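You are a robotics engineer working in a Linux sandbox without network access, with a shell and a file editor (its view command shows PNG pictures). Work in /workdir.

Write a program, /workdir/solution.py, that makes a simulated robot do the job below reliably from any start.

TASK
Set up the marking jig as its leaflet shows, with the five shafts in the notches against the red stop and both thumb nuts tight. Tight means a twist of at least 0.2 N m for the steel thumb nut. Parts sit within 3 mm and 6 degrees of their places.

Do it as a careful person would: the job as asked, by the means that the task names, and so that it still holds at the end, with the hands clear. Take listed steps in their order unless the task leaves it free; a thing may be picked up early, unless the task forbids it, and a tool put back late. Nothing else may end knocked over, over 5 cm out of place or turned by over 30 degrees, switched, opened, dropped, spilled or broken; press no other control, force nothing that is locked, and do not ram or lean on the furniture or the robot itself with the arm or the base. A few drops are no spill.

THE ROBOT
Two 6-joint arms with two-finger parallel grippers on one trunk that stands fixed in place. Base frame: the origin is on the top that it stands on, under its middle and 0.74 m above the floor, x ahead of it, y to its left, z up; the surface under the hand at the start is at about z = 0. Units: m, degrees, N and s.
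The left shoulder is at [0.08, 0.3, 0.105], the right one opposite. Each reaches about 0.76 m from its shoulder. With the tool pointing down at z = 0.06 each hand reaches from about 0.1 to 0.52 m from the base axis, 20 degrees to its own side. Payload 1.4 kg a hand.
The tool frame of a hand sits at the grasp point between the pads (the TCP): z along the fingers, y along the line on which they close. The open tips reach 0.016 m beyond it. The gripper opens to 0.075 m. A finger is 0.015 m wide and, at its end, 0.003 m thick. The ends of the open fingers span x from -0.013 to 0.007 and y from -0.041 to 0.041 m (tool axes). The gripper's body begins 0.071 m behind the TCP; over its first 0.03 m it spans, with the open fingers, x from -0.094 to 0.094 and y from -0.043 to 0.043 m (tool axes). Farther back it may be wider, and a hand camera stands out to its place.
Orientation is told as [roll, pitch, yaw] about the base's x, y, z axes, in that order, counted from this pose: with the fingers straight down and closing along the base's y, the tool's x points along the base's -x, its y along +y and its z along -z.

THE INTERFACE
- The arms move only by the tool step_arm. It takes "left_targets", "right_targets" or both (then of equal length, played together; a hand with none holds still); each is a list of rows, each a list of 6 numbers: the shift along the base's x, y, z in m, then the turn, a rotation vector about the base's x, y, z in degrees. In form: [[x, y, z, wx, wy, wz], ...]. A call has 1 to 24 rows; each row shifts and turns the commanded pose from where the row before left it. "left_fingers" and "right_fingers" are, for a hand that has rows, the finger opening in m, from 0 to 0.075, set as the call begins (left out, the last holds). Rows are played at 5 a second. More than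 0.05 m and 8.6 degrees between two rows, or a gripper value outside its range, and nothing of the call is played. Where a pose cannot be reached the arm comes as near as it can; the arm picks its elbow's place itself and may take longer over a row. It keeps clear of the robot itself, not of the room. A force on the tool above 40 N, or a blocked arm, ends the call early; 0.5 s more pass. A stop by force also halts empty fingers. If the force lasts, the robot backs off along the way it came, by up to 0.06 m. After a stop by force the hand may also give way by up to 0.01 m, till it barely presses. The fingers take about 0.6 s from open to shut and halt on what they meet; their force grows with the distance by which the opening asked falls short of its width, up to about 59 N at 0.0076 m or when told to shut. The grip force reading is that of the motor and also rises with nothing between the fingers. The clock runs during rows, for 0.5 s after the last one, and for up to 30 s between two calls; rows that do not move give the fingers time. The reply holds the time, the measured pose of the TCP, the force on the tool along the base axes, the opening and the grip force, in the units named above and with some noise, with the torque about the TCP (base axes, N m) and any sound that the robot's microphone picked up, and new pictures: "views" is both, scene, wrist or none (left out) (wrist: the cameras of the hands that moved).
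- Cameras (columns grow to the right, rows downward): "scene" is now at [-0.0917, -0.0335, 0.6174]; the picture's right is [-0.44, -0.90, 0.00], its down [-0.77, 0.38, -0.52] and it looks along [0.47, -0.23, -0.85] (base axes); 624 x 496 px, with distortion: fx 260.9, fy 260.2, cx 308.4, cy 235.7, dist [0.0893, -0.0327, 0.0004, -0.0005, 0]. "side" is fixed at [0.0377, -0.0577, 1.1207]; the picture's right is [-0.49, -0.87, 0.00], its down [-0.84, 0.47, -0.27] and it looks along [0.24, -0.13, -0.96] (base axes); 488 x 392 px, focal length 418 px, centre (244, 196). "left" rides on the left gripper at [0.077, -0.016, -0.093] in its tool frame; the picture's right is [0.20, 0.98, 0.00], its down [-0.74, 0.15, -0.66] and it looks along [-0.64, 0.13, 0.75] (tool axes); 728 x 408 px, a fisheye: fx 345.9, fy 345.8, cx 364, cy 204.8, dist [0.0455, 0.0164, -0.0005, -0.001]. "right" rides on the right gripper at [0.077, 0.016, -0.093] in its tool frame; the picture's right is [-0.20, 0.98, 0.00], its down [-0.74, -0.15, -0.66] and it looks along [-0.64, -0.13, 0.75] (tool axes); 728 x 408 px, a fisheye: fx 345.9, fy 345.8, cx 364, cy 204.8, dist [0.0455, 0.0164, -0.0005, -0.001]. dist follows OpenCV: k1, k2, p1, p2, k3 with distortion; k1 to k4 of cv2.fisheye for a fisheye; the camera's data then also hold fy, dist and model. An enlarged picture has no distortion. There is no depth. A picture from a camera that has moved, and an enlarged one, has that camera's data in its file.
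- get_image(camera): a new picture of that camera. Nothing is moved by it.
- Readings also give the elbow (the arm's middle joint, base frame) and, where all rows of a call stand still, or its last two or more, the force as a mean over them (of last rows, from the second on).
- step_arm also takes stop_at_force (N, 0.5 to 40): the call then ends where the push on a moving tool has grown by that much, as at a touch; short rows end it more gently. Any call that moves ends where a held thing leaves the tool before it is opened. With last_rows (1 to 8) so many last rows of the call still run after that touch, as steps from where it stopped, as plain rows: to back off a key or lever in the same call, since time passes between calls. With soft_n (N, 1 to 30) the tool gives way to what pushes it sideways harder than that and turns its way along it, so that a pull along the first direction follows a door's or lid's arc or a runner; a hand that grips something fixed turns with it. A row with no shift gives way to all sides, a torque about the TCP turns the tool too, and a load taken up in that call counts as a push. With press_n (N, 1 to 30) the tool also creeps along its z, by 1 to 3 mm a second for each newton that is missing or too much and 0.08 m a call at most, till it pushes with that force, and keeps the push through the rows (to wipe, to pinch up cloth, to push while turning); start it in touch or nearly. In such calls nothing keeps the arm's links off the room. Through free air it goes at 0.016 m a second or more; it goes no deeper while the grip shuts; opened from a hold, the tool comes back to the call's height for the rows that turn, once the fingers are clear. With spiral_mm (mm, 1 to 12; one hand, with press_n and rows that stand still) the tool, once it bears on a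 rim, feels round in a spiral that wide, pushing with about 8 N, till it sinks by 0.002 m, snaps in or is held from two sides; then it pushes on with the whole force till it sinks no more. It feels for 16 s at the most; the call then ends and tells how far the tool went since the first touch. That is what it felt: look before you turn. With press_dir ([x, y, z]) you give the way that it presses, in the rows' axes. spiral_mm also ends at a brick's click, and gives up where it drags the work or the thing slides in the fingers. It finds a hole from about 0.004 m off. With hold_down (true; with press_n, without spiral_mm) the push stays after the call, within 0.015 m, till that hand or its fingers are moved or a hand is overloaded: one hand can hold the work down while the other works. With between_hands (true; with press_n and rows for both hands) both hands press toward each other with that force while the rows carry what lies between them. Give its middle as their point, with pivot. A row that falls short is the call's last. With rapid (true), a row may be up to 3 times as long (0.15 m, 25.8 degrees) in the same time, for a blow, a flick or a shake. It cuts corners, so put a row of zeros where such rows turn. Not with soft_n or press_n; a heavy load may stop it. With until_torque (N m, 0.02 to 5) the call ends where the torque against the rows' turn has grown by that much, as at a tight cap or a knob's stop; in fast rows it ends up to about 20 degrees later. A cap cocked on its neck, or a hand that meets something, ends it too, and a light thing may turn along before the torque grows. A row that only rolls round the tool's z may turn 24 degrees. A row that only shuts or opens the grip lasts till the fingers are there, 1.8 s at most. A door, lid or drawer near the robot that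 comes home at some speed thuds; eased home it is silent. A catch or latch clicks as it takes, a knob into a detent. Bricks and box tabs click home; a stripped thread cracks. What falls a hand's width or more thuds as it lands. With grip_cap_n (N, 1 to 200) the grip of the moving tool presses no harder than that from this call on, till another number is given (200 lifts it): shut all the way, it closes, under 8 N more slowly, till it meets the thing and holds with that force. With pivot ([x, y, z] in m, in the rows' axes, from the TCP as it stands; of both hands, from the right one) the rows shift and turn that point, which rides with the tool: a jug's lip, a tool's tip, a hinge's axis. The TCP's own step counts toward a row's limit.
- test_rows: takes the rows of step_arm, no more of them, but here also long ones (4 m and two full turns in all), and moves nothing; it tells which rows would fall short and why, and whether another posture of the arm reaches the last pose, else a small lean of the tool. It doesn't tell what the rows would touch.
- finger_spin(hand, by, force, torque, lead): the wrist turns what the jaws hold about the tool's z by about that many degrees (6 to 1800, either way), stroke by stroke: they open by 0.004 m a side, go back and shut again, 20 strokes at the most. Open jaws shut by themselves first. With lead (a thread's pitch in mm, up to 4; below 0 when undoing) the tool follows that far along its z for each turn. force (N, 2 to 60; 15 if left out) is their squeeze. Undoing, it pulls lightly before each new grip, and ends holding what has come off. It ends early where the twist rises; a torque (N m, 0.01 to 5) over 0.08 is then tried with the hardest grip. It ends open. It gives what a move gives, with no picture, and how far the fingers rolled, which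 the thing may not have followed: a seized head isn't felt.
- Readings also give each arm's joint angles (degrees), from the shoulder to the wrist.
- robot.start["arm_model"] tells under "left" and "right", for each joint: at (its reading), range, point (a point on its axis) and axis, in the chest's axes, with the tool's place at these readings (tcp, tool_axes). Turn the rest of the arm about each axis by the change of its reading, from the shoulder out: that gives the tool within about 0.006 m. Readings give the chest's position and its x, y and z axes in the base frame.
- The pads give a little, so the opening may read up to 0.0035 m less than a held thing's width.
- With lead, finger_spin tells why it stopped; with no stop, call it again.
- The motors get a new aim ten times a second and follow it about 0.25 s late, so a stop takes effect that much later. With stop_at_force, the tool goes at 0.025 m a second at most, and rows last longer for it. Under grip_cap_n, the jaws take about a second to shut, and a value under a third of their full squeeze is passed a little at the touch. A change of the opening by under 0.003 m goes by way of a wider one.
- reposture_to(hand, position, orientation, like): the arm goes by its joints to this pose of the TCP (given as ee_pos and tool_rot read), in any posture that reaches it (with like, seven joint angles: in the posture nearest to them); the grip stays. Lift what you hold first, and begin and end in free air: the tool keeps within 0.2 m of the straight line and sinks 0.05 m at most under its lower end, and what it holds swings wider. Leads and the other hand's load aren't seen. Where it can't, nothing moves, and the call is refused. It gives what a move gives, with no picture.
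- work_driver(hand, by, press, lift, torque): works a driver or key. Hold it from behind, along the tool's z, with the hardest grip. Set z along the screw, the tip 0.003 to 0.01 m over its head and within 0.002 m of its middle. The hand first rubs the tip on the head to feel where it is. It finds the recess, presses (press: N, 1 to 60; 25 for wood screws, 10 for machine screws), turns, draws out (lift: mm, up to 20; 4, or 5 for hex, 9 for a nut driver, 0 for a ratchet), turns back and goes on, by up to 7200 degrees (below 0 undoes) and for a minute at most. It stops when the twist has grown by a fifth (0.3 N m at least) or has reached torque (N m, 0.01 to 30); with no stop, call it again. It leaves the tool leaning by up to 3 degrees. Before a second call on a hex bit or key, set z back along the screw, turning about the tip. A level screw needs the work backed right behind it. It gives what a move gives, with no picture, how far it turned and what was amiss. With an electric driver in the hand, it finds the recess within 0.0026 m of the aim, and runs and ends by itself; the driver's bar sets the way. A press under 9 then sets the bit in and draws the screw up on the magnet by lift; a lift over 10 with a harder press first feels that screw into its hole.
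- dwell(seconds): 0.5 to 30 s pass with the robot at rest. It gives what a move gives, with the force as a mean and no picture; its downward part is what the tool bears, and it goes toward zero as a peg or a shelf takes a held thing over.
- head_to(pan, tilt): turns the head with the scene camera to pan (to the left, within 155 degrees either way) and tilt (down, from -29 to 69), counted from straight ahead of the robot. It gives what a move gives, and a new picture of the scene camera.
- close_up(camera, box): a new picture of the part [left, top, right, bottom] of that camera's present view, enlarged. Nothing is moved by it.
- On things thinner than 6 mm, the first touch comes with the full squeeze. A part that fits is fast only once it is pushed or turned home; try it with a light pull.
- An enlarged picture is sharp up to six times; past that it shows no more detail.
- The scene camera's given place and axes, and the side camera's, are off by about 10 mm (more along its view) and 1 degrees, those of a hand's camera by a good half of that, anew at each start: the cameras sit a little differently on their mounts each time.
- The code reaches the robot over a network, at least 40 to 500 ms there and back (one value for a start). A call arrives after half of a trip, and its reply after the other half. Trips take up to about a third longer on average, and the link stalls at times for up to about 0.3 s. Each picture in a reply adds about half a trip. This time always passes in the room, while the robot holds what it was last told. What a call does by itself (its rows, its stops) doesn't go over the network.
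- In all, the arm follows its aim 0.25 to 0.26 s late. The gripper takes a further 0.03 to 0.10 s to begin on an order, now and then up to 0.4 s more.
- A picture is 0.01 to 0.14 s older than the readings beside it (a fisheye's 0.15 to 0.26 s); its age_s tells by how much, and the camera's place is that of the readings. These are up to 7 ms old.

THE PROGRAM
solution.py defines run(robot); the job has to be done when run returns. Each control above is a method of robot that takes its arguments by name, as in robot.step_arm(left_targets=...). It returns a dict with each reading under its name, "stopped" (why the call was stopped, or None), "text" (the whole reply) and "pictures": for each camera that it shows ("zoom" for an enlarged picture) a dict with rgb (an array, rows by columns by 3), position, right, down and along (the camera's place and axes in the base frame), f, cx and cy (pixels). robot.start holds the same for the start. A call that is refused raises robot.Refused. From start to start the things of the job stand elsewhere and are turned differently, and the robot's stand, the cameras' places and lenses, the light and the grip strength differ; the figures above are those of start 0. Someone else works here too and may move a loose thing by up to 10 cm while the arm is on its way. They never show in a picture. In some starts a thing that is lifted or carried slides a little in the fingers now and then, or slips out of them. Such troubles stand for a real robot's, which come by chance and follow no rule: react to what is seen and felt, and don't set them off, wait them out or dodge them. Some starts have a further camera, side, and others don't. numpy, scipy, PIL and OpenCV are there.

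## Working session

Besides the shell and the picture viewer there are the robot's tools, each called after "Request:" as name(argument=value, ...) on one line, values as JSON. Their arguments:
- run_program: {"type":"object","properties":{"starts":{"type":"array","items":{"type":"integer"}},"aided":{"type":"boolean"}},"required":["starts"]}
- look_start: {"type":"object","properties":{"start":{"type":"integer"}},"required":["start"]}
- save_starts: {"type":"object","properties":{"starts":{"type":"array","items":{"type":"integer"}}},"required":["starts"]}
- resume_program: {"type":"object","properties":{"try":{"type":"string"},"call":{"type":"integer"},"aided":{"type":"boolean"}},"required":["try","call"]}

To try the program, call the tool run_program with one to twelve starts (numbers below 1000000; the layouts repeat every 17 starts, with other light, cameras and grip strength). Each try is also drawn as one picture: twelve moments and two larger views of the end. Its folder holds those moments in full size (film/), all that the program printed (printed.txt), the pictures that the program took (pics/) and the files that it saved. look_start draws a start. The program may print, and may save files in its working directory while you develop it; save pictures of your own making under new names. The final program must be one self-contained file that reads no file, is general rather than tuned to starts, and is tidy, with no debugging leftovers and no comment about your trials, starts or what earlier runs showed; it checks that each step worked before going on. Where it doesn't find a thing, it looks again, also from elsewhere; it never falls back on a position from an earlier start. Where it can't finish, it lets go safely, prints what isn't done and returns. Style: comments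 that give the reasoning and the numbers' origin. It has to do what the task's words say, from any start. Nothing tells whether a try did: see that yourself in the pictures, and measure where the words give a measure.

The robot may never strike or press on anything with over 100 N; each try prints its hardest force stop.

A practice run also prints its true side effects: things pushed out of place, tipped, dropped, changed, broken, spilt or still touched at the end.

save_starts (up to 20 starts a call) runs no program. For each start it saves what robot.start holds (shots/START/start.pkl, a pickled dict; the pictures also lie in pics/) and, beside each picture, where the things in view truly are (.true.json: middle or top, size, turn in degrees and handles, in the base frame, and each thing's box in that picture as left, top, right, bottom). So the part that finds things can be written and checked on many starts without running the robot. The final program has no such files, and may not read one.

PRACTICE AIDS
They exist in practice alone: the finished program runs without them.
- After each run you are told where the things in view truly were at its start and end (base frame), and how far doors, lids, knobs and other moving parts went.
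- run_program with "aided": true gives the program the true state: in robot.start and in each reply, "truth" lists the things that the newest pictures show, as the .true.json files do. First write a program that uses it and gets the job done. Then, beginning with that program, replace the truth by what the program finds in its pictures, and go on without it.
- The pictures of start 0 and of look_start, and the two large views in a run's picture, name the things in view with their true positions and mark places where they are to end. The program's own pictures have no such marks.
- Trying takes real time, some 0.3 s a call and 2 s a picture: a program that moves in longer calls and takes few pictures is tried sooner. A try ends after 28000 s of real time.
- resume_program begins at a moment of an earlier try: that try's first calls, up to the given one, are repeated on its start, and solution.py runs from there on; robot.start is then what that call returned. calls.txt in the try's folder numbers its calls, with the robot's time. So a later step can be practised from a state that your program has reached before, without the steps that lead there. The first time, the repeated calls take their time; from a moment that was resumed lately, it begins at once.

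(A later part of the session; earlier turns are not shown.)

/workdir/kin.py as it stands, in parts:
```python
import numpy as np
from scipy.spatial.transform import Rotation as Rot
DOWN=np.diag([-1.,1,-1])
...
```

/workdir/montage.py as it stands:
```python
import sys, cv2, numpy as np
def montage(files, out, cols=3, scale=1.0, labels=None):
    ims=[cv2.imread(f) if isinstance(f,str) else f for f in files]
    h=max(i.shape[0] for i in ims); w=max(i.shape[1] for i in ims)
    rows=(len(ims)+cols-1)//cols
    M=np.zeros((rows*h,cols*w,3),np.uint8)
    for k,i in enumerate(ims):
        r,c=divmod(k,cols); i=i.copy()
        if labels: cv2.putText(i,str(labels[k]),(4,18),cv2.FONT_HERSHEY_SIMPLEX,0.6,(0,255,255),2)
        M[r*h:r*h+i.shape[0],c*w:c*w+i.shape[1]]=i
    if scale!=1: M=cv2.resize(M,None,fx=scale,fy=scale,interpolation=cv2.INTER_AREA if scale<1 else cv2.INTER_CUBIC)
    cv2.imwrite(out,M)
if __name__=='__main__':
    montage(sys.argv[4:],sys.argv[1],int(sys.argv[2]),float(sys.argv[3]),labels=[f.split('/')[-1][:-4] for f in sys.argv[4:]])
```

Request:
run_program(starts=[12,13,14,15,16], aided=true)

```text
start 12: the program ran to its end; ended at 123 s after 87 calls; force stops 0; side effects: none; picture: runs/006_start12/film.png
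truly, at the start (base frame, m): jig plate middle [0.265, -0.009, 0.033], turned -1.0 degrees; locating dowel middle [0.413, 0.371, 0.021], turned -98.0 degrees; brass sleeve middle [0.323, 0.414, 0.016], turned -122.0 degrees; notched rail middle [0.24, -0.304, 0.011], turned -33.0 degrees; locating dowel middle [0.468, 0.363, 0.021], turned -98.0 degrees; brass sleeve middle [0.18, 0.344, 0.016], turned -29.0 degrees; notched rail middle [0.194, -0.181, 0.011], turned 166.0 degrees; red stop middle [0.428, -0.22, 0.014], turned -60.0 degrees; clamp bar middle [0.453, 0.004, 0.006], turned -88.0 degrees; steel shaft middle [0.204, 0.46, 0.006], turned -26.0 degrees; steel shaft middle [0.299, 0.269, 0.02], turned -92.0 degrees; steel shaft middle [0.298, 0.237, 0.02], turned -92.0 degrees; steel shaft middle [0.297, 0.205, 0.02], turned -92.0 degrees; steel shaft middle [0.105, 0.148, 0.006], turned 82.0 degrees; steel thumb nut middle [0.353, 0.151, 0.01], turned 173.0 degrees; steel thumb nut middle [0.442, 0.24, 0.024], turned -70.0 degrees
truly, at the end (base frame, m): jig plate middle [0.265, -0.009, 0.033], turned -1.0 degrees; locating dowel middle [0.413, 0.371, 0.021], turned -98.0 degrees; brass sleeve middle [0.323, 0.414, 0.016], turned -122.0 degrees; notched rail middle [0.24, -0.304, 0.011], turned -33.0 degrees; locating dowel middle [0.468, 0.363, 0.021], turned -98.0 degrees; brass sleeve middle [0.18, 0.344, 0.016], turned -29.0 degrees; notched rail middle [0.194, -0.181, 0.011], turned 166.0 degrees; red stop middle [0.428, -0.22, 0.014], turned -60.0 degrees; clamp bar middle [0.453, 0.004, 0.006], turned -88.0 degrees; steel shaft middle [0.204, 0.46, 0.006], turned -26.0 degrees; steel shaft middle [0.299, 0.269, 0.02], turned -92.0 degrees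; steel shaft middle [0.298, 0.237, 0.02], turned -92.0 degrees; steel shaft middle [0.297, 0.205, 0.02], turned -92.0 degrees; steel shaft middle [0.105, 0.148, 0.006], turned 82.0 degrees; steel thumb nut middle [0.353, 0.151, 0.01], turned 173.0 degrees; steel thumb nut middle [0.442, 0.24, 0.024], turned -70.0 degrees

start 13: the program ran to its end; ended at 132 s after 87 calls; force stops 0; side effects: none; picture: runs/006_start13/film.png
truly, at the start (base frame, m): jig plate middle [0.225, -0.24, 0.033], turned -90.0 degrees; locating dowel middle [0.309, 0.064, 0.021], turned -84.0 degrees; brass sleeve middle [0.239, 0.072, 0.016], turned 20.0 degrees; notched rail middle [0.055, -0.497, 0.011], turned -139.0 degrees; locating dowel middle [0.365, 0.07, 0.021], turned -84.0 degrees; brass sleeve middle [0.074, -0.129, 0.016], turned 122.0 degrees; notched rail middle [0.334, -0.516, 0.011], turned -75.0 degrees; red stop middle [0.26, -0.471, 0.014], turned 90.0 degrees; clamp bar middle [0.376, -0.273, 0.006], turned -87.0 degrees; steel shaft middle [0.331, 0.143, 0.006], turned -70.0 degrees; steel shaft middle [0.187, 0.026, 0.02], turned -91.0 degrees; steel shaft middle [0.132, 0.122, 0.006], turned 106.0 degrees; steel shaft middle [0.186, -0.038, 0.02], turned -91.0 degrees; steel shaft middle [0.102, -0.037, 0.006], turned 172.0 degrees; steel thumb nut middle [0.308, -0.032, 0.024], turned 174.0 degrees; steel thumb nut middle [0.385, -0.09, 0.01], turned -29.0 degrees
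truly, at the end (base frame, m): jig plate middle [0.225, -0.24, 0.033], turned -90.0 degrees; locating dowel middle [0.309, 0.064, 0.021], turned -84.0 degrees; brass sleeve middle [0.239, 0.072, 0.016], turned 20.0 degrees; notched rail middle [0.055, -0.497, 0.011], turned -139.0 degrees; locating dowel middle [0.365, 0.07, 0.021], turned -84.0 degrees; brass sleeve middle [0.074, -0.129, 0.016], turned 122.0 degrees; notched rail middle [0.334, -0.516, 0.011], turned -75.0 degrees; red stop middle [0.26, -0.471, 0.014], turned 90.0 degrees; clamp bar middle [0.376, -0.273, 0.006], turned -87.0 degrees; steel shaft middle [0.331, 0.143, 0.006], turned -70.0 degrees; steel shaft middle [0.187, 0.026, 0.02], turned -91.0 degrees; steel shaft middle [0.132, 0.122, 0.006], turned 106.0 degrees; steel shaft middle [0.186, -0.038, 0.02], turned -91.0 degrees; steel shaft middle [0.102, -0.037, 0.006], turned 172.0 degrees; steel thumb nut middle [0.308, -0.032, 0.024], turned 174.0 degrees; steel thumb nut middle [0.385, -0.09, 0.01], turned -29.0 degrees

start 14: the program ran to its end; ended at 121 s after 87 calls; force stops 0; side effects: none; picture: runs/006_start14/film.png
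truly, at the start (base frame, m): jig plate middle [0.325, -0.14, 0.033], turned -90.0 degrees; locating dowel middle [0.417, 0.176, 0.021], turned -95.0 degrees; brass sleeve middle [0.16, -0.056, 0.016], turned -115.0 degrees; notched rail middle [0.245, -0.505, 0.011], turned 76.0 degrees; locating dowel middle [0.473, 0.171, 0.021], turned -95.0 degrees; brass sleeve middle [0.168, 0.073, 0.016], turned 161.0 degrees; notched rail middle [0.324, -0.371, 0.011], turned -83.0 degrees; red stop middle [0.442, -0.363, 0.014], turned 98.0 degrees; clamp bar middle [0.445, -0.135, 0.006], turned -96.0 degrees; steel shaft middle [0.146, 0.177, 0.006], turned -38.0 degrees; steel shaft middle [0.28, 0.137, 0.02], turned -90.0 degrees; steel shaft middle [0.28, 0.105, 0.02], turned -90.0 degrees; steel shaft middle [0.28, 0.073, 0.02], turned -90.0 degrees; steel shaft middle [0.087, -0.099, 0.006], turned 124.0 degrees; steel thumb nut middle [0.398, 0.023, 0.012], turned -26.0 degrees; steel thumb nut middle [0.453, -0.044, 0.022], turned -153.0 degrees
truly, at the end (base frame, m): jig plate middle [0.325, -0.14, 0.033], turned -90.0 degrees; locating dowel middle [0.417, 0.176, 0.021], turned -95.0 degrees; brass sleeve middle [0.16, -0.056, 0.016], turned -115.0 degrees; notched rail middle [0.245, -0.505, 0.011], turned 76.0 degrees; locating dowel middle [0.473, 0.171, 0.021], turned -95.0 degrees; brass sleeve middle [0.168, 0.073, 0.016], turned 161.0 degrees; notched rail middle [0.324, -0.371, 0.011], turned -83.0 degrees; red stop middle [0.442, -0.363, 0.014], turned 98.0 degrees; clamp bar middle [0.445, -0.135, 0.006], turned -96.0 degrees; steel shaft middle [0.146, 0.177, 0.006], turned -38.0 degrees; steel shaft middle [0.28, 0.137, 0.02], turned -90.0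 degrees; steel shaft middle [0.28, 0.105, 0.02], turned -90.0 degrees; steel shaft middle [0.28, 0.073, 0.02], turned -90.0 degrees; steel shaft middle [0.087, -0.099, 0.006], turned 124.0 degrees; steel thumb nut middle [0.398, 0.023, 0.012], turned -26.0 degrees; steel thumb nut middle [0.453, -0.044, 0.022], turned -153.0 degrees

start 15: the program ran to its end; ended at 122 s after 91 calls; force stops 0; side effects: none; picture: runs/006_start15/film.png
truly, at the start (base frame, m): jig plate middle [0.278, -0.084, 0.033], turned 8.0 degrees; locating dowel middle [0.401, 0.186, 0.021], turned -83.0 degrees; brass sleeve middle [0.212, 0.135, 0.016], turned -164.0 degrees; notched rail middle [0.167, -0.448, 0.011], turned -130.0 degrees; locating dowel middle [0.457, 0.193, 0.021], turned -83.0 degrees; brass sleeve middle [0.343, 0.26, 0.016], turned 75.0 degrees; notched rail middle [0.272, -0.398, 0.011], turned -100.0 degrees; red stop middle [0.323, -0.231, 0.014], turned -17.0 degrees; clamp bar middle [0.452, -0.215, 0.006], turned 84.0 degrees; steel shaft middle [0.238, 0.246, 0.006], turned 5.0 degrees; steel shaft middle [0.29, 0.242, 0.006], turned -166.0 degrees; steel shaft middle [0.28, 0.105, 0.02], turned -90.0 degrees; steel shaft middle [0.28, 0.073, 0.02], turned -90.0 degrees; steel shaft middle [0.28, 0.041, 0.02], turned -90.0 degrees; steel thumb nut middle [0.423, 0.087, 0.024], turned 122.0 degrees; steel thumb nut middle [0.511, 0.104, 0.01], turned 43.0 degrees
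truly, at the end (base frame, m): jig plate middle [0.278, -0.084, 0.033], turned 8.0 degrees; locating dowel middle [0.401, 0.186, 0.021], turned -83.0 degrees; brass sleeve middle [0.212, 0.135, 0.016], turned -164.0 degrees; notched rail middle [0.167, -0.448, 0.011], turned -130.0 degrees; locating dowel middle [0.457, 0.193, 0.021], turned -83.0 degrees; brass sleeve middle [0.343, 0.26, 0.016], turned 75.0 degrees; notched rail middle [0.272, -0.398, 0.011], turned -100.0 degrees; red stop middle [0.323, -0.231, 0.014], turned -17.0 degrees; clamp bar middle [0.452, -0.215, 0.006], turned 84.0 degrees; steel shaft middle [0.238, 0.246, 0.006], turned 5.0 degrees; steel shaft middle [0.29, 0.242, 0.006], turned -166.0 degrees; steel shaft middle [0.28, 0.105, 0.02], turned -90.0 degrees; steel shaft middle [0.28, 0.073, 0.02], turned -90.0 degrees; steel shaft middle [0.28, 0.041, 0.02], turned -90.0 degrees; steel thumb nut middle [0.423, 0.087, 0.024], turned 122.0 degrees; steel thumb nut middle [0.511, 0.104, 0.01], turned 43.0 degrees

start 16: the program ran to its end; ended at 133 s after 89 calls; force stops 0; side effects: none; picture: runs/006_start16/film.png
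truly, at the start (base frame, m): jig plate middle [0.325, 0.06, 0.033], turned -90.0 degrees; locating dowel middle [0.422, 0.382, 0.021], turned -88.0 degrees; brass sleeve middle [0.314, 0.438, 0.016], turned 4.0 degrees; notched rail middle [0.167, -0.115, 0.011], turned 167.0 degrees; brass sleeve middle [0.301, 0.219, 0.009], turned 5.0 degrees; notched rail middle [0.253, -0.262, 0.011], turned -65.0 degrees; red stop middle [0.43, -0.191, 0.014], turned 125.0 degrees; clamp bar middle [0.475, 0.023, 0.006], turned -98.0 degrees; steel shaft middle [0.289, 0.388, 0.02], turned -88.0 degrees; steel shaft middle [0.29, 0.356, 0.02], turned -88.0 degrees; steel shaft middle [0.291, 0.324, 0.02], turned -88.0 degrees; steel shaft middle [0.292, 0.292, 0.02], turned -88.0 degrees; steel shaft middle [0.125, 0.193, 0.006], turned 120.0 degrees; steel thumb nut middle [0.421, 0.289, 0.024], turned 91.0 degrees; steel thumb nut middle [0.439, 0.114, 0.01], turned 132.0 degrees; peg board middle [0.452, 0.325, 0.011], turned -88.0 degrees
truly, at the end (base frame, m): jig plate middle [0.325, 0.06, 0.033], turned -90.0 degrees; locating dowel middle [0.422, 0.382, 0.021], turned -88.0 degrees; brass sleeve middle [0.314, 0.438, 0.016], turned 4.0 degrees; notched rail middle [0.167, -0.115, 0.011], turned 167.0 degrees; locating dowel middle [0.478, 0.384, 0.021], turned -88.0 degrees; brass sleeve middle [0.301, 0.219, 0.009], turned 5.0 degrees; notched rail middle [0.253, -0.262, 0.011], turned -65.0 degrees; red stop middle [0.43, -0.191, 0.014], turned 125.0 degrees; clamp bar middle [0.475, 0.023, 0.006], turned -98.0 degrees; steel shaft middle [0.289, 0.388, 0.02], turned -88.0 degrees; steel shaft middle [0.29, 0.356, 0.02], turned -88.0 degrees; steel shaft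 middle [0.291, 0.324, 0.02], turned -88.0 degrees; steel shaft middle [0.292, 0.292, 0.02], turned -88.0 degrees; steel shaft middle [0.125, 0.193, 0.006], turned 120.0 degrees; steel thumb nut middle [0.421, 0.289, 0.024], turned 91.0 degrees; steel thumb nut middle [0.439, 0.114, 0.01], turned 132.0 degrees
```

```bash
cd /workdir; du -sh runs; df -h . | tail -1
```

```text
1.6G	runs
/dev/vda        252G  3.0G   79G   4% /
```

```bash
cd /workdir; mkdir -p data; for s in $(seq 0 16); do f=$(ls -d runs/00[56]_start$s)/log.pkl; mv $f data/$s.pkl; done; cat > dat.py <<'E'
import pickle,numpy as np,cv2
def load(s):
    L=pickle.load(open(f'/workdir/data/{s}.pkl','rb')); out=[]; truth=None
    for name,k,r in L:
        if name=='head_to': truth=r['truth']
        for key,p in r['pictures'].items():
            out.append(dict(cam=k.get('camera',key),pic=p,r=r,box=k.get('box')))
    return out,truth
E
python3 - <<'E'
from dat import *
from montage import montage
ims=[];lab=[]
for s,names in [(3,['steel thumb nut']),(9,['steel thumb nut']),(5,['steel thumb nut']),(14,['steel thumb nut']),(16,['brass sleeve']),(1,['locating dowel','notched rail'])]:
    P,tr=load(s)
    for t in tr:
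        if t['name'] in names:
            best=None
            for v in P:
                p=v['pic']
                if 'dist' in p or v['cam']=='scene': continue
                c=(np.array(t['centre'])-p['position'])@np.array([p['right'],p['down'],p['along']]).T
                u=c[:2]/c[2]*p['f']+[p['cx'],p['cy']]
                if c[2]>0 and 130<u[0]<600 and 100<u[1]<380 and (best is None or p['f']/c[2]>best[0]): best=(p['f']/c[2],u,p)
            if best:
                _,u,p=best; ims.append(cv2.resize(cv2.getRectSubPix(p['rgb'][:,:,::-1].copy(),(240,240),(float(u[0]),float(u[1]))),None,fx=1.6,fy=1.6,interpolation=cv2.INTER_CUBIC)); lab.append(f"{s} {t['tilt']} {best[0]/1000:.1f}")
montage(ims,'v/a.png',5,1,lab)
E
```

```text
(no output)
```

View /workdir/v/a.png

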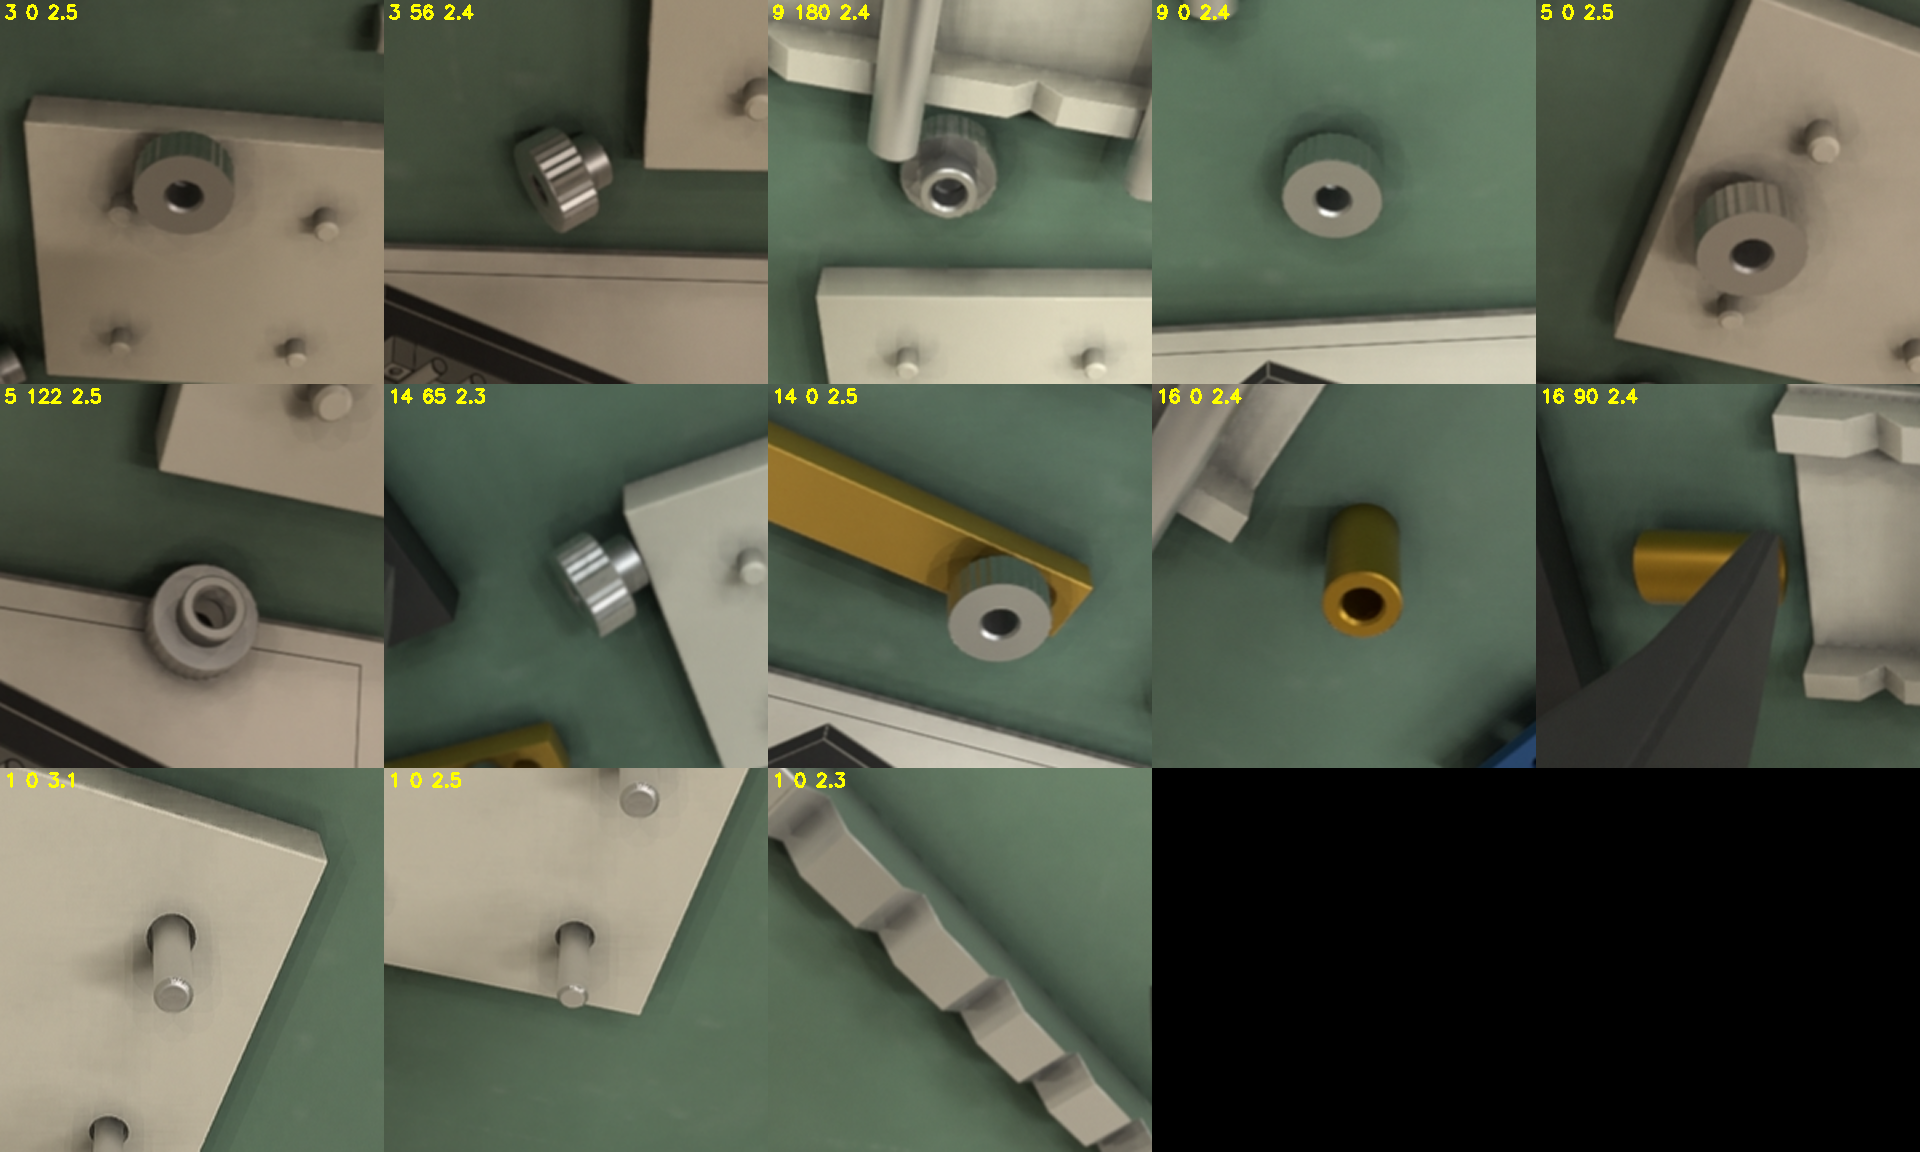

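```bash
cd /workdir; cat > ortho1.py <<'E'
from dat import *
from montage import montage
def ortho(p,c,yaw,z,hx,hy,res=0.0003):
    xs=np.arange(-hx,hx,res); ys=np.arange(hy,-hy,-res); X,Y=np.meshgrid(xs,ys); a=np.radians(yaw)
    W=np.stack([c[0]+X*np.cos(a)-Y*np.sin(a),c[1]+X*np.sin(a)+Y*np.cos(a),X*0+z],-1)
    C=(W-p['position'])@np.array([p['right'],p['down'],p['along']]).T
    u=(C[...,:2]/C[...,2:]*p['f']+[p['cx'],p['cy']]).astype('f4')
    im=cv2.remap(p['rgb'][:,:,::-1].copy(),u[...,0],u[...,1],cv2.INTER_CUBIC)
    im=(255*(im/255.)**0.7).astype('u1')
    for x in np.arange(-0.2,0.2,0.01):
        for y in np.arange(-0.2,0.2,0.01):
            cv2.circle(im,(int(round((x+hx)/res)),int(round((hy-y)/res))),1 if abs(x)>1e-6 and abs(y)>1e-6 else 2,(0,0,255),-1)
    return im
P,tr=load(0)
Z=[v['pic'] for v in P if v['cam']=='scene' and 'dist' not in v['pic']]
ims=[ortho(Z[3],[0.31,-0.259],85,0.014,0.15,0.09),ortho(Z[5],[0.42,0.007],-90,0.014,0.15,0.09),ortho(Z[5],[0.284,0.0],-94,0.018,0.15,0.09),ortho(Z[1],[0.325,-0.51],-111,0.022,0.15,0.09)]
montage(ims,'v/a.png',2)
P,tr=load(16); print([t for t in tr if 'board' in t['name'] or 'rack' in t['name']])
import json; print([t for t in json.load(open('shots/16/pics/000_scene.true.json'))['things'] if 'board' in t['name']])
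E
python3 ortho1.py
```

```text
[]
[{'name': 'peg board', 'centre': [0.452, 0.325, 0.011], 'size': [0.168, 0.104, 0.022], 'yaw': -88.0, 'tilt': 0, 'foot_top_z': [0.0, 0.022], 'box': [185, 135, 255, 172]}]
```

View /workdir/v/a.png

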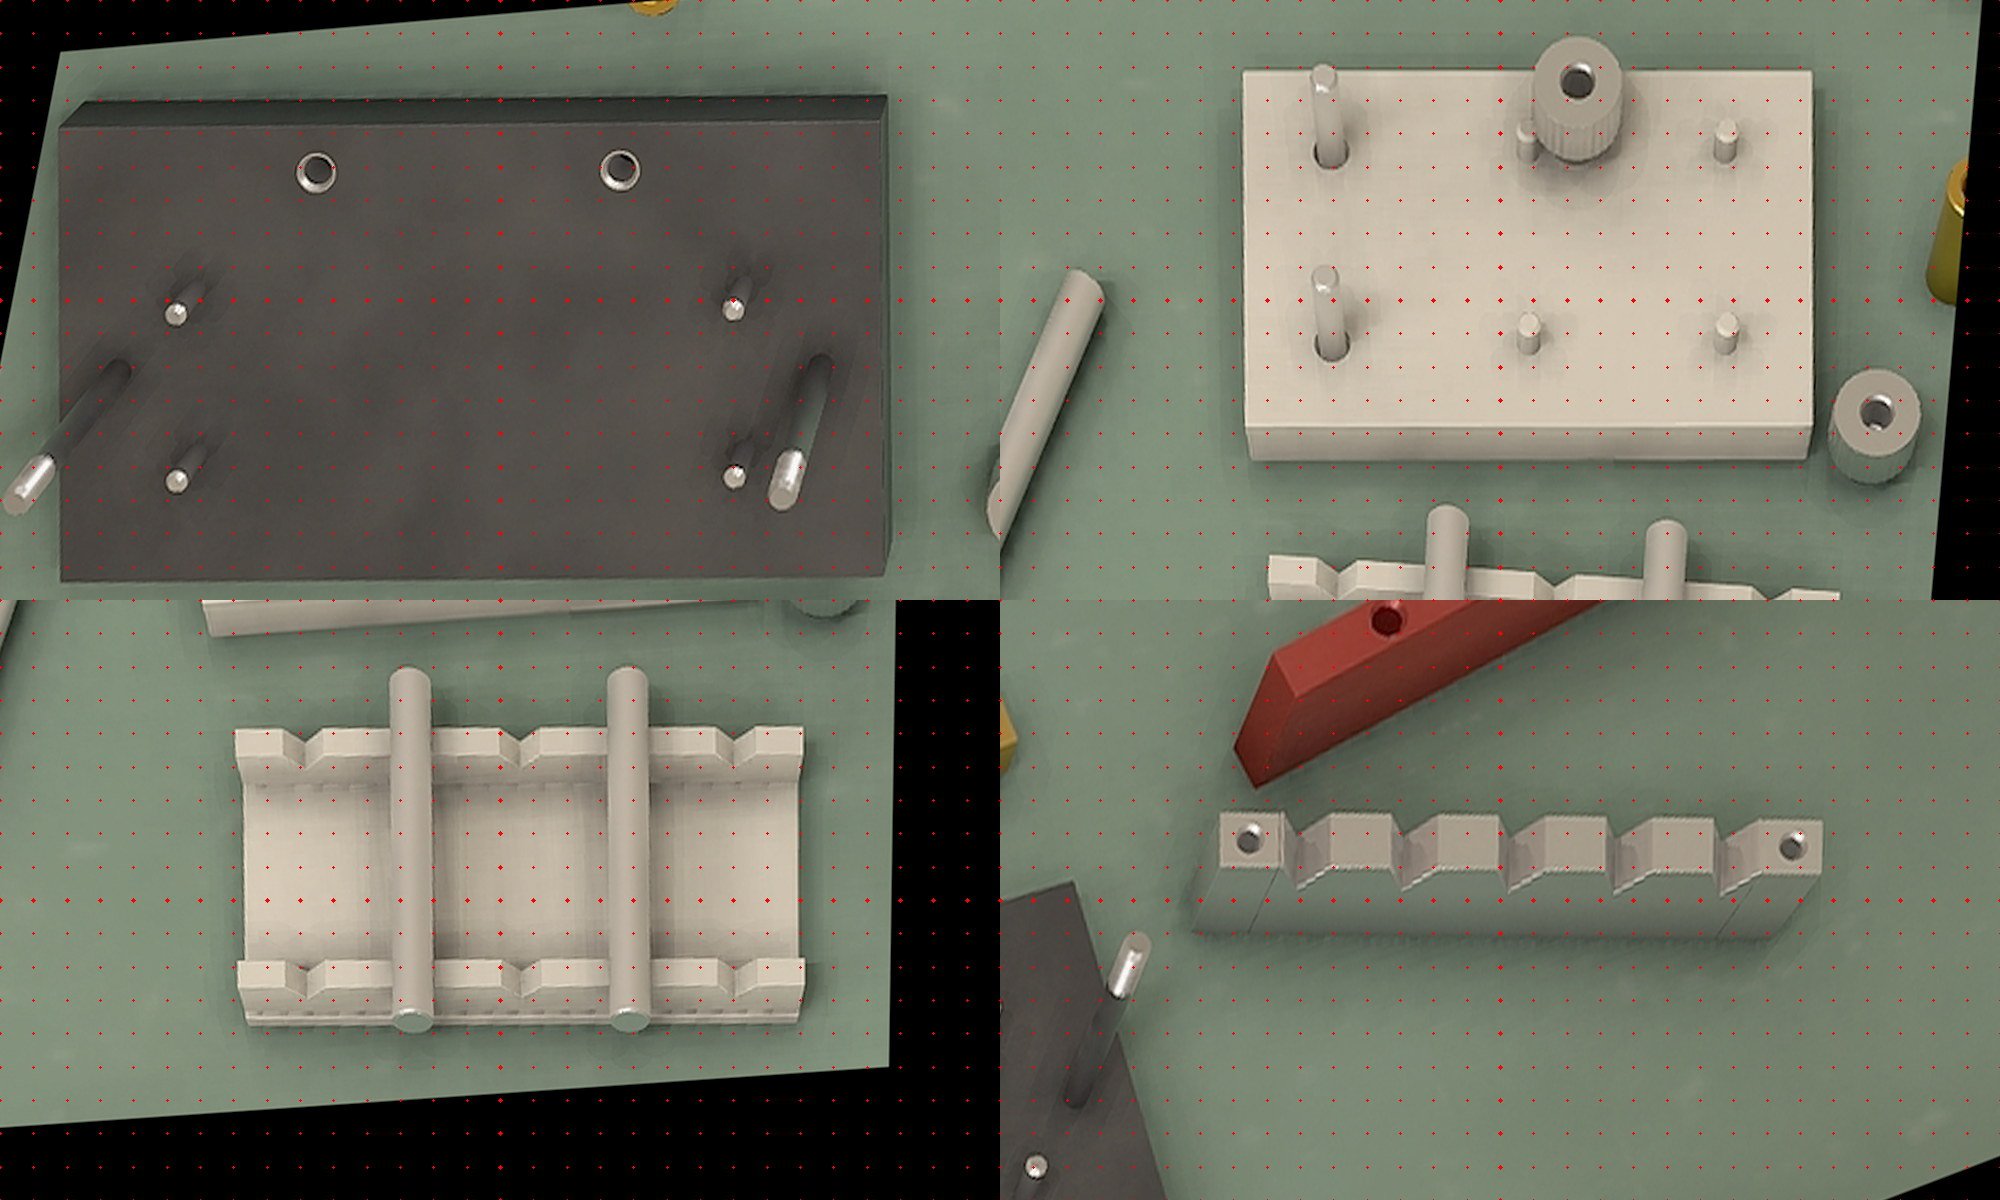

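```bash
mkdir -p /workdir/src; cd /workdir; cat > src/a_geom.py <<'E'
import itertools

import cv2
import numpy as np
from scipy import ndimage
from scipy.spatial.transform import Rotation

MM = 0.001
DEG = np.pi / 180
X, Y, Z = np.eye(3)


# ---------------------------------------------------------------------------
# Poses: 4 x 4 matrices. A twist is a shift and a rotation vector in base axes,
# the turn taken about the pose's own origin, just as in a row of step_arm.
# ---------------------------------------------------------------------------

def unit(v):
    return v / (np.linalg.norm(v, axis=-1, keepdims=True) + 1e-12)


def turn(vector):
    return cv2.Rodrigues(np.asarray(vector, float))[0]


def turn_vector(R):
    return Rotation.from_matrix(R).as_rotvec()


def turn_between(a, b):
    """The least rotation that takes the unit vector a to b."""
    axis = np.cross(a, b)
    if np.linalg.norm(axis) < 1e-9:
        axis = np.cross(a, X if abs(a[0]) < 0.9 else Y)
    return turn(unit(axis) * np.arccos(np.clip(a @ b, -1, 1)))


def pose(p=(0, 0, 0), R=np.eye(3)):
    T = np.eye(4)
    T[:3, :3], T[:3, 3] = R, p
    return T


def inverse(T):
    return pose(-T[:3, :3].T @ T[:3, 3], T[:3, :3].T)


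def apply(T, points):
    return points @ T[:3, :3].T + T[:3, 3]


def twisted(T, twist):
    return pose(T[:3, 3] + twist[:3], turn(twist[3:]) @ T[:3, :3])


def shifted(T, shift):
    return pose(T[:3, 3] + shift, T[:3, :3])


def twist_to(A, B):
    return np.r_[B[:3, 3] - A[:3, 3], turn_vector(B[:3, :3] @ A[:3, :3].T)]


def spread(shift, angle, axes=np.eye(3)):
    """Covariance of a twist from its deviations (mm, degrees) along the given axes."""
    sigma = np.r_[np.ones(3) * shift * MM, np.ones(3) * angle * DEG]
    A = np.kron(np.eye(2), axes)
    return A @ np.diag(sigma ** 2) @ A.T
E
cat > src/b_shape.py <<'E'


# ---------------------------------------------------------------------------
# Shapes: convex solids (what hides and what is in the way) and the edges that
# a camera sees on them. Sizes are given in mm.
# ---------------------------------------------------------------------------

class Shape:
    FACES = 14    # every solid is padded to this many planes, so that they stack
    STEP = 1.5    # mm between two samples of an edge

    def __init__(self):
        self.planes = np.zeros((0, self.FACES, 4))
        self.corners = []                 # of each solid
        self.points = np.zeros((0, 3))    # edge samples ...
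        self.tangents = np.zeros((0, 3))  # ... and the way the edge runs there
        self.barrels = []                 # upright cylinders: their outline depends on the view

    def solid(self, corners):
        corners = np.array(corners, float) * MM
        planes = ConvexHull(corners).equations
        planes = planes[np.unique(planes.round(6), axis=0, return_index=True)[1]]
        planes = planes[np.arange(self.FACES) % len(planes)]
        self.planes = np.concatenate([self.planes, planes[None]])
        self.corners.append(corners)
        return self

    def edge(self, points, tangents):
        self.points = np.vstack([self.points, points * MM])
        self.tangents = np.vstack([self.tangents, tangents])
        return self

    def line(self, *path):
        for a, b in itertools.pairwise(np.array(path, float)):
            count = int(np.linalg.norm(b - a) / self.STEP + 0.37) or 1
            share = (np.arange(count)[:, None] + 0.5) / count
            self.edge(a + share * (b - a), np.tile(unit(b - a), (count, 1)))
        return self

    def ring(self, x, y, z, radius):
        angle = np.linspace(0, 2 * np.pi, 12 + 4 * int(radius * 0.77), endpoint=False)
        out = np.c_[np.cos(angle), np.sin(angle), 0 * angle]
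        return self.edge([x, y, z] + radius * out, np.cross(Z, out))

    def block(self, xs, ys, zs):
        return self.solid(list(itertools.product(xs, ys, zs)))

    def prism(self, outline, y0, y1):
        """The edges of an x-z outline drawn out from y0 to y1."""
        for y in (y0, y1):
            self.line(*[(x, y, z) for x, z in outline + outline[:1]])
        for x, z in outline:
            self.line((x, y0, z), (x, y1, z))
        return self

    def box(self, length, width, z0, z1):
        x, y = length / 2, width / 2
        self.prism([(-x, z0), (x, z0), (x, z1), (-x, z1)], -y, y)
        return self.block((-x, x), (-y, y), (z0, z1))

    def rod(self, x, y, z0, z1, radius, bevels=(0, 0)):
        """An upright cylinder; a bevel of None leaves that end without an edge."""
        low, high = (bevel or 0 for bevel in bevels)
        self.barrels.append(np.array([x, y, z0 + low, z1 - high, radius]) * MM)
        for z, bevel, inward in ((z0, bevels[0], 1), (z1, bevels[1], -1)):
            if bevel is not None:
                self.ring(x, y, z + inward * bevel, radius)
        angle = np.arange(12) * np.pi / 6
        return self.solid([(x + radius * np.cos(a), y + radius * np.sin(a), z)
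                           for a in angle for z in (z0, z1)])

    def comb(self, length, y0, y1, z0, z1, notch):
        """A bar with five V notches, each as deep as it is half wide."""
        feet = [-length / 2, *NOTCHES, length / 2]
        outline = [(feet[-1], z0), (feet[0], z0), (feet[0], z1)]
        for x in NOTCHES:
            outline += [(x - notch, z1), (x, z1 - notch), (x + notch, z1)]
        self.prism(outline + [(feet[-1], z1)], y0, y1)
        for a, b in itertools.pairwise(feet):
            tooth = [(x, z) for x, z in outline[1:] + [(feet[-1], z1)] if a <= x <= b]
            self.solid([(x, y, z) for x, z in tooth + [(a, z0), (b, z0)] for y in (y0, y1)])
        return self

    def outline(self, eye):
        """All edge samples for a camera at eye (in the shape's frame)."""
        points, tangents = [self.points], [self.tangents]
        for x, y, z0, z1, radius in self.barrels:
            toward = np.array([eye[0] - x, eye[1] - y, 0])
            cosine = min(radius / (np.linalg.norm(toward) + 1e-9), 1)
            count = int((z1 - z0) / MM / self.STEP + 0.37) or 1
            heights = z0 + (np.arange(count)[:, None] + 0.5) / count * (z1 - z0)
            for side in (-1, 1):
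                out = cosine * unit(toward) + side * np.sqrt(1 - cosine ** 2) * np.cross(Z, unit(toward))
                points.append([x, y, 0] + radius * out + heights * Z)
                tangents.append(np.tile(Z, (count, 1)))
        return np.vstack(points), np.vstack(tangents)

    def distance(self, points):
        """How far points (in the shape's frame) are from it; below 0 inside."""
        return (self.planes[:, :, :3] @ points.T + self.planes[:, :, 3:]).max(1).min(0)

    def hides(self, eye, points, skin=0.25 * MM):
        """Whether the sight lines from eye to points pass through it, deeper than skin."""
        normals = self.planes[:, :, :3]
        start = (normals @ eye + self.planes[:, :, 3] + skin)[:, :, None]
        slope = normals @ (points - eye).T + 1e-12
        crossing = -start / slope
        enters = np.where(slope < 0, crossing, 0).max(1)
        leaves = np.where(slope > 0, crossing, 1).min(1)
        return (enters < leaves).any(0)


NOTCHES = (-64, -32, 0, 32, 64)
E
sed -i 's/^from scipy.spatial.transform import Rotation/from scipy.spatial import ConvexHull\nfrom scipy.spatial.transform import Rotation/' src/a_geom.py
cat > src/d_fit.py <<'E'


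# ---------------------------------------------------------------------------
# Seeing: the edges of a shape are laid over a picture and drawn to its edges.
# ---------------------------------------------------------------------------

class Body:
    """Something with a pose T in the base frame, and the covariance of that pose."""

    def __init__(self, kind, T, doubt=None):
        self.kind, self.T, self.doubt = kind, T, doubt
        self.shape = SHAPES.get(kind)

    @property
    def at(self):
        return self.T[:3, 3]


class View:
    """An enlarged picture. Its camera sits at mount on the carrier: a hand or the head."""
    TURNS = 12    # edge directions that the coarse search tells apart

    def __init__(self, picture, carrier, mount):
        self.rgb, self.carrier, self.mount = picture["rgb"], carrier, mount
        self.f, self.centre = picture["f"], np.array([picture["cx"], picture["cy"]]) - 0.5
        self.size = np.array(self.rgb.shape[1::-1])
        smooth = cv2.GaussianBlur(self.rgb.astype(np.float32), (0, 0), 0.8)
        # Steel mirrors the bench, so it often differs in hue alone: hue counts double.
        grey = smooth.mean(2, keepdims=True)
        smooth = (2 * smooth - grey) * np.float32(110 / np.percentile(grey, 60))
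        self.slopes = [cv2.Scharr(smooth, -1, *way, scale=1 / 32) for way in ((1, 0), (0, 1))]
        self.maps = {}

    @property
    def T(self):
        return self.carrier.T @ self.mount

    def project(self, points):
        """Pixels and depths of base-frame points."""
        local = apply(inverse(self.T), points)
        depth = np.maximum(local[..., 2:], 1e-4)
        return local[..., :2] / depth * self.f + self.centre, depth[..., 0]

    def holds(self, pixels, rim=3):
        return ((pixels >= rim) & (pixels <= self.size - 1 - rim)).all(-1)

    def contrast(self, pixels, normals):
        """The colour step across (and not along) edges with these normals."""
        where = pixels.astype(np.float32)
        du, dv = (cv2.remap(slope, where, None, cv2.INTER_LINEAR) for slope in self.slopes)
        nu, nv = normals[..., :1], normals[..., 1:]
        return (np.linalg.norm(du * nu + dv * nv, axis=-1)
                - np.linalg.norm(du * nv - dv * nu, axis=-1))

    def edge_maps(self, reach):
        """For each direction, how strong an edge lies within about reach pixels (0 to 1)."""
        if 0 not in self.maps:
            du, dv = self.slopes
            uu, uv, vv = (du * du).sum(2), (du * dv).sum(2), (dv * dv).sum(2)
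            self.maps[0] = []
            for angle in np.arange(self.TURNS) * np.pi / self.TURNS:
                c, s = float(np.cos(angle)), float(np.sin(angle))
                across = np.maximum(c * c * uu + 2 * c * s * uv + s * s * vv, 0)
                step = np.sqrt(across) - 1.5 * np.sqrt(np.maximum(uu + vv - across, 0))
                ahead, behind = (cv2.warpAffine(step, np.array([[1, 0, d * c], [0, 1, d * s]]),
                                                step.shape[::-1]) for d in (1, -1))
                crest = np.where((step >= ahead) & (step >= behind), step, 0)
                self.maps[0].append(edge_weight(crest))
        if reach not in self.maps:
            disc = cv2.getStructuringElement(cv2.MORPH_ELLIPSE, (2 * reach - 1,) * 2)
            self.maps[reach] = np.array([cv2.GaussianBlur(cv2.dilate(edges, disc), (0, 0), 0.5 * reach)
                                         for edges in self.maps[0]])
        return self.maps[reach]

    def samples(self, body, others=(), T=None, spacing=4):
        """The body's edge samples that nothing hides: points, pixels, normals in the picture."""
        T = body.T if T is None else T
        eye = self.T[:3, 3]
        points, tangents = body.shape.outline(apply(inverse(T), eye))
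        points, tangents = apply(T, points), tangents @ T[:3, :3].T
        pixels, depth = self.project(points)
        way = self.project(points + 1e-4 * tangents)[0] - pixels
        normals = unit(way)[:, ::-1] * [1, -1]
        # Keep one sample to each cell and direction, so that far edges count no more than near ones.
        cell = np.c_[pixels // spacing, self.direction(normals) // 3] @ [1, 1e4, 1e8]
        keep = np.flatnonzero(self.holds(pixels) & (depth > 0.02))
        for shape, where in [(body.shape, T)] + [(b.shape, b.T) for b in others if b is not body]:
            if len(keep):
                into = inverse(where)
                keep = keep[~shape.hides(apply(into, eye), apply(into, points[keep]))]
        keep = keep[np.sort(np.unique(cell[keep], return_index=True)[1])]
        return points[keep], pixels[keep], normals[keep]

    def direction(self, normals):
        angle = np.arctan2(normals[..., 1], normals[..., 0])
        return np.rint(angle / np.pi * self.TURNS).astype(int) % self.TURNS

    def match(self, pixels, normals, reach):
        """For each sample the offset along its normal to the likeliest edge, and that edge's weight."""
        span = int(np.ceil(reach)) + 1
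        offsets = np.arange(-span, span + 0.1, 0.5)
        step = self.contrast(pixels[:, None] + offsets[:, None] * normals[:, None], normals[:, None])
        before, here, after = step[:, :-2], step[:, 1:-1], step[:, 2:]
        crest = np.where((here >= before) & (here > after), np.maximum(here, 0), 0)
        best = np.arange(len(pixels)), (np.sqrt(crest) * np.exp(-(offsets[1:-1] / reach) ** 2)).argmax(1)
        bend = np.minimum(before[best] - 2 * here[best] + after[best], -1e-6)
        fine = np.clip(0.25 * (before[best] - after[best]) / bend, -0.25, 0.25)
        return offsets[1:-1][best[1]] + fine, edge_weight(crest[best])

    def support(self, body, others=()):
        """The share of the body's visible edges that the picture bears out, and their number."""
        _, pixels, normals = self.samples(body, others)
        if not len(pixels):
            return 0.0, 0
        offset, weight = self.match(pixels, normals, 2)
        return float(np.mean(weight * np.exp(-(offset / 1.6) ** 4))), len(pixels)


def edge_weight(step):
    """Grain makes steps of about 1 grey level a pixel, the faintest true edges about 4."""
    step = np.maximum(step, 0)
    return step * step / (step * step + 9)


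def fit(views, bodies, free, others=(), reaches=(8, 5, 3, 2, 2)):
    """Moves the free bodies (carriers too) so that the edges of bodies meet those in the views.

    Each is held to where it was by its doubt. Returns the covariance that each is left with.
    """
    slots = {id(b): slice(6 * i, 6 * i + 6) for i, b in enumerate(free)}
    priors = [(b.T, np.linalg.inv(b.doubt)) for b in free]
    for reach in reaches:
        pairs = []
        for view, body in itertools.product(views, bodies):
            points, pixels, normals = view.samples(body, [*bodies, *others])
            if len(points):
                offset, weight = view.match(pixels, normals, reach)
                pairs.append((view, body, apply(inverse(body.T), points),
                              pixels + offset[:, None] * normals, normals, weight))
        for scale in (0.6 * reach, 0.4 * reach, 0.3 * reach):
            H, pull = np.zeros((6 * len(free),) * 2), np.zeros(6 * len(free))
            for b, (T, stiffness) in zip(free, priors):
                H[slots[id(b)], slots[id(b)]] = stiffness
                pull[slots[id(b)]] = stiffness @ twist_to(b.T, T)
            for view, body, local, found, normals, weight in pairs:
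                points = apply(body.T, local)
                pixels, depth = view.project(points)
                miss = ((found - pixels) * normals).sum(1)
                slope = np.c_[view.f * normals, -((pixels - view.centre) * normals).sum(1)]
                slope = slope / depth[:, None] @ view.T[:3, :3].T
                J = np.zeros((len(points), len(pull)))
                for b, sign in ((body, 1), (view.carrier, -1)):
                    if id(b) in slots:
                        J[:, slots[id(b)]] = sign * np.c_[slope, np.cross(points - b.at, slope)]
                # A sample is good to 0.3 pixels, but some 25 on one edge share its error.
                weight = weight / (1 + (miss / scale) ** 2) ** 2 / 1.5 ** 2
                H += J.T @ (weight[:, None] * J)
                pull += J.T @ (weight * miss)
            change = np.linalg.solve(H, pull)
            for b in free:
                b.T = twisted(b.T, change[slots[id(b)]])
    left = np.linalg.inv(H)
    return [left[slots[id(b)], slots[id(b)]] for b in free]


def best_of(view, body, others, poses, shifts, reach):
    """Tries the body at each pose, moved by each shift. Returns (score, pose), the best first."""
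    maps, found = view.edge_maps(reach), []
    for T in poses:
        points, pixels, normals = view.samples(body, others, T, spacing=max(4, 2 * reach))
        if len(points) < 8:
            continue
        moved = np.rint(view.project(points + shifts[:, None])[0]).astype(int)
        u, v = np.clip(moved, 0, view.size - 1).transpose(2, 0, 1)
        score = (maps[view.direction(normals), v, u] * view.holds(moved)).mean(1)
        found.append((float(score.max()), shifted(T, shifts[score.argmax()])))
    return sorted(found, key=lambda entry: -entry[0])


def grid(radius, step, axes=(X, Y)):
    """Shifts up to radius along two axes, the smallest first."""
    line = np.arange(-int(radius / step), int(radius / step) + 1) * step
    shifts = np.array([a * axes[0] + b * axes[1] for a in line for b in line if np.hypot(a, b) <= radius])
    return shifts[np.argsort(np.linalg.norm(shifts, axis=1), kind="stable")]
E
cat > parshapes.py <<'E'
# parametric shapes, for measuring
D0=dict(
 plate=dict(h=14,hx=45,hy=53.5,hr=6,hi=4.25,px=81,py1=20,py2=-29.5,pr=3,ph=26,pb=1.5,sx=104,sy=-5.5,sr=4,sb=1.0,st=52),
 rail=dict(hx=81,hr=3.7,notch=7.5,L=180,W=16),
 stop=dict(hx=45,hr=5,W=15,H=28),
 bar=dict(hx=104,hr=5,W=20,H=12),
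 sleeve=dict(hr=4.5,H=31,b=0.5),
 nut=dict(hr=4,hub=7,hh=8,H=19),
 dowel=dict(b=0.8,r=4),
 shaft=dict(b=0.5,r=6),
 board=dict(H=14,hx=58,hy=28,hr=5,pr=3.25,ph=22,px=58),
 rack=dict(L=168,y0=30,y1=38,H=17,notch=6,base=3,W=76))
def make(Shape,kind,d):
    class A: pass
    a=A(); a.__dict__.update(d); s=Shape()
    if kind=='plate':
        s.box(244,134,0,a.h)
        for k in (-1,1):
            s.ring(k*a.hx,a.hy,a.h,a.hr).ring(k*a.hx,a.hy,a.h,a.hi)
            for y in (a.py1,a.py2): s.rod(k*a.px,y,a.h,a.ph,a.pr,(None,a.pb))
            s.rod(k*a.sx,a.sy,a.h,66,a.sr,(None,a.sb)).ring(k*a.sx,a.sy,a.st,a.sr)
    if kind=='rail':
        s.comb(a.L,-a.W/2,a.W/2,-11,11,a.notch)
        for k in (-1,1): s.ring(k*a.hx,0,11,a.hr)
    if kind in('stop','bar'):
        s.box(160 if kind=='stop' else 232,a.W,-a.H/2,a.H/2)
        for k in (-1,1): s.ring(k*a.hx,0,a.H/2,a.hr)
    if kind=='sleeve': s.rod(0,0,-a.H/2,a.H/2,9,(a.b,a.b)).ring(0,0,a.H/2,a.hr).ring(0,0,-a.H/2,a.hr)
    if kind=='nut': s.rod(0,0,a.hh-a.H/2,a.H/2,13).rod(0,0,-a.H/2,a.hh-a.H/2,a.hub).ring(0,0,a.H/2,a.hr).ring(0,0,-a.H/2,a.hr)
    if kind=='dowel': s.rod(0,0,-17,17,a.r,(a.b,a.b))
    if kind=='shaft': s.rod(0,0,-50,50,a.r,(a.b,a.b))
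    if kind=='board':
        s.box(168,104,0,a.H)
        for y in (-a.hy,a.hy):
            s.ring(-a.hx,y,a.H,a.hr)
            for x in (0,a.px): s.rod(x,y,a.H,a.ph,a.pr,(None,0))
    if kind=='rack':
        s.comb(a.L,a.y0,a.y1,a.base,a.H,a.notch).comb(a.L,-a.y1,-a.y0,a.base,a.H,a.notch).box(a.L,a.W,0,a.base)
    return s
E
cat > lib.py <<'E'
import glob
def source(upto='z'):
    return ''.join(open(f).read() for f in sorted(glob.glob('/workdir/src/*.py')) if f.split('/')[-1][0]<=upto)
SHAPES={}
exec(compile(source(),'/workdir/all_src.py','exec')); open('/workdir/all_src.py','w').write(source())
def cam_pose(p):
    R=np.array([p['right'],p['down'],p['along']]).T; u,_,v=np.linalg.svd(R); return pose(p['position'],u@v)
def draw(view,bodies,others=(),scale=1,im=None):
    im=view.rgb[:,:,::-1].copy(); im=(255*(im/255.)**0.75).astype('u1')
    im=cv2.resize(im,None,fx=scale,fy=scale,interpolation=cv2.INTER_CUBIC)
    for b in bodies:
        _,px,n=view.samples(b,[*bodies,*others])
        if not len(px): continue
        o,w=view.match(px,n,2)
        for p,oo,ww in zip(px,o,w):
            q=(p+0.5)*scale-0.5
            cv2.circle(im,(int(round(q[0]*8)),int(round(q[1]*8))),6,(0,255,0) if abs(oo)<1.2 and ww>.4 else (0,0,255),-1,cv2.LINE_AA,3)
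    return im
KIND={'jig plate':'plate','locating dowel':'dowel','brass sleeve':'sleeve','notched rail':'rail','red stop':'stop','clamp bar':'bar','steel shaft':'shaft','steel thumb nut':'nut','peg board':'board'}
def truth_body(t):
    k=KIND[t['name']]; c=np.array(t['centre'],float); R=turn(Z*t['yaw']*DEG)
    if k in('plate','board'): c[2]=0
    else: c[2]=np.mean(t['foot_top_z']) if not t['tilt'] else c[2]
    if k=='shaft': R=R@turn(X*-90*DEG)
    if k=='nut' and t['tilt']==180: R=turn(X*np.pi)
    return Body(k,pose(c,R))
E
cat > t1.py <<'E'
from lib import *
import lib
from dat import load
from parshapes import *
from montage import montage
for k in D0: SHAPES[k]=make(Shape,k,D0[k])
import time
P,tr=load(0)
S=[v['pic'] for v in P if v['cam']=='scene' and 'dist' not in v['pic']]
head=Body('head',cam_pose(S[0]),spread(10,1))
V=[View(p,head,np.eye(4)) for p in S]
B=[truth_body(t) for t in tr]
t=time.time()
T0=head.T
fit(V,[b for b in B if b.kind in('plate','bar','stop','rail')],[head],B,(25,18,12,8,5,3))
print(time.time()-t,(twist_to(T0,head.T)/np.r_[[MM]*3,[DEG]*3]).round(2))
for b in B: b.doubt=spread([1,1,.1],[.1,.1,1])
fit(V,B,[head]+B,B,(4,3,2,2))
print(time.time()-t,(twist_to(T0,head.T)/np.r_[[MM]*3,[DEG]*3]).round(2))
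montage([draw(V[i],B,scale=1.5) for i in (1,3,5,2)],'v/a.png',2)
E
python3 t1.py
```

```text
0.3923370838165283 [-44.77  -8.53  -8.7    1.66  -3.4    0.2 ]
0.9420866966247559 [-45.87 -10.81  -7.51   1.75  -3.38   0.36]
```

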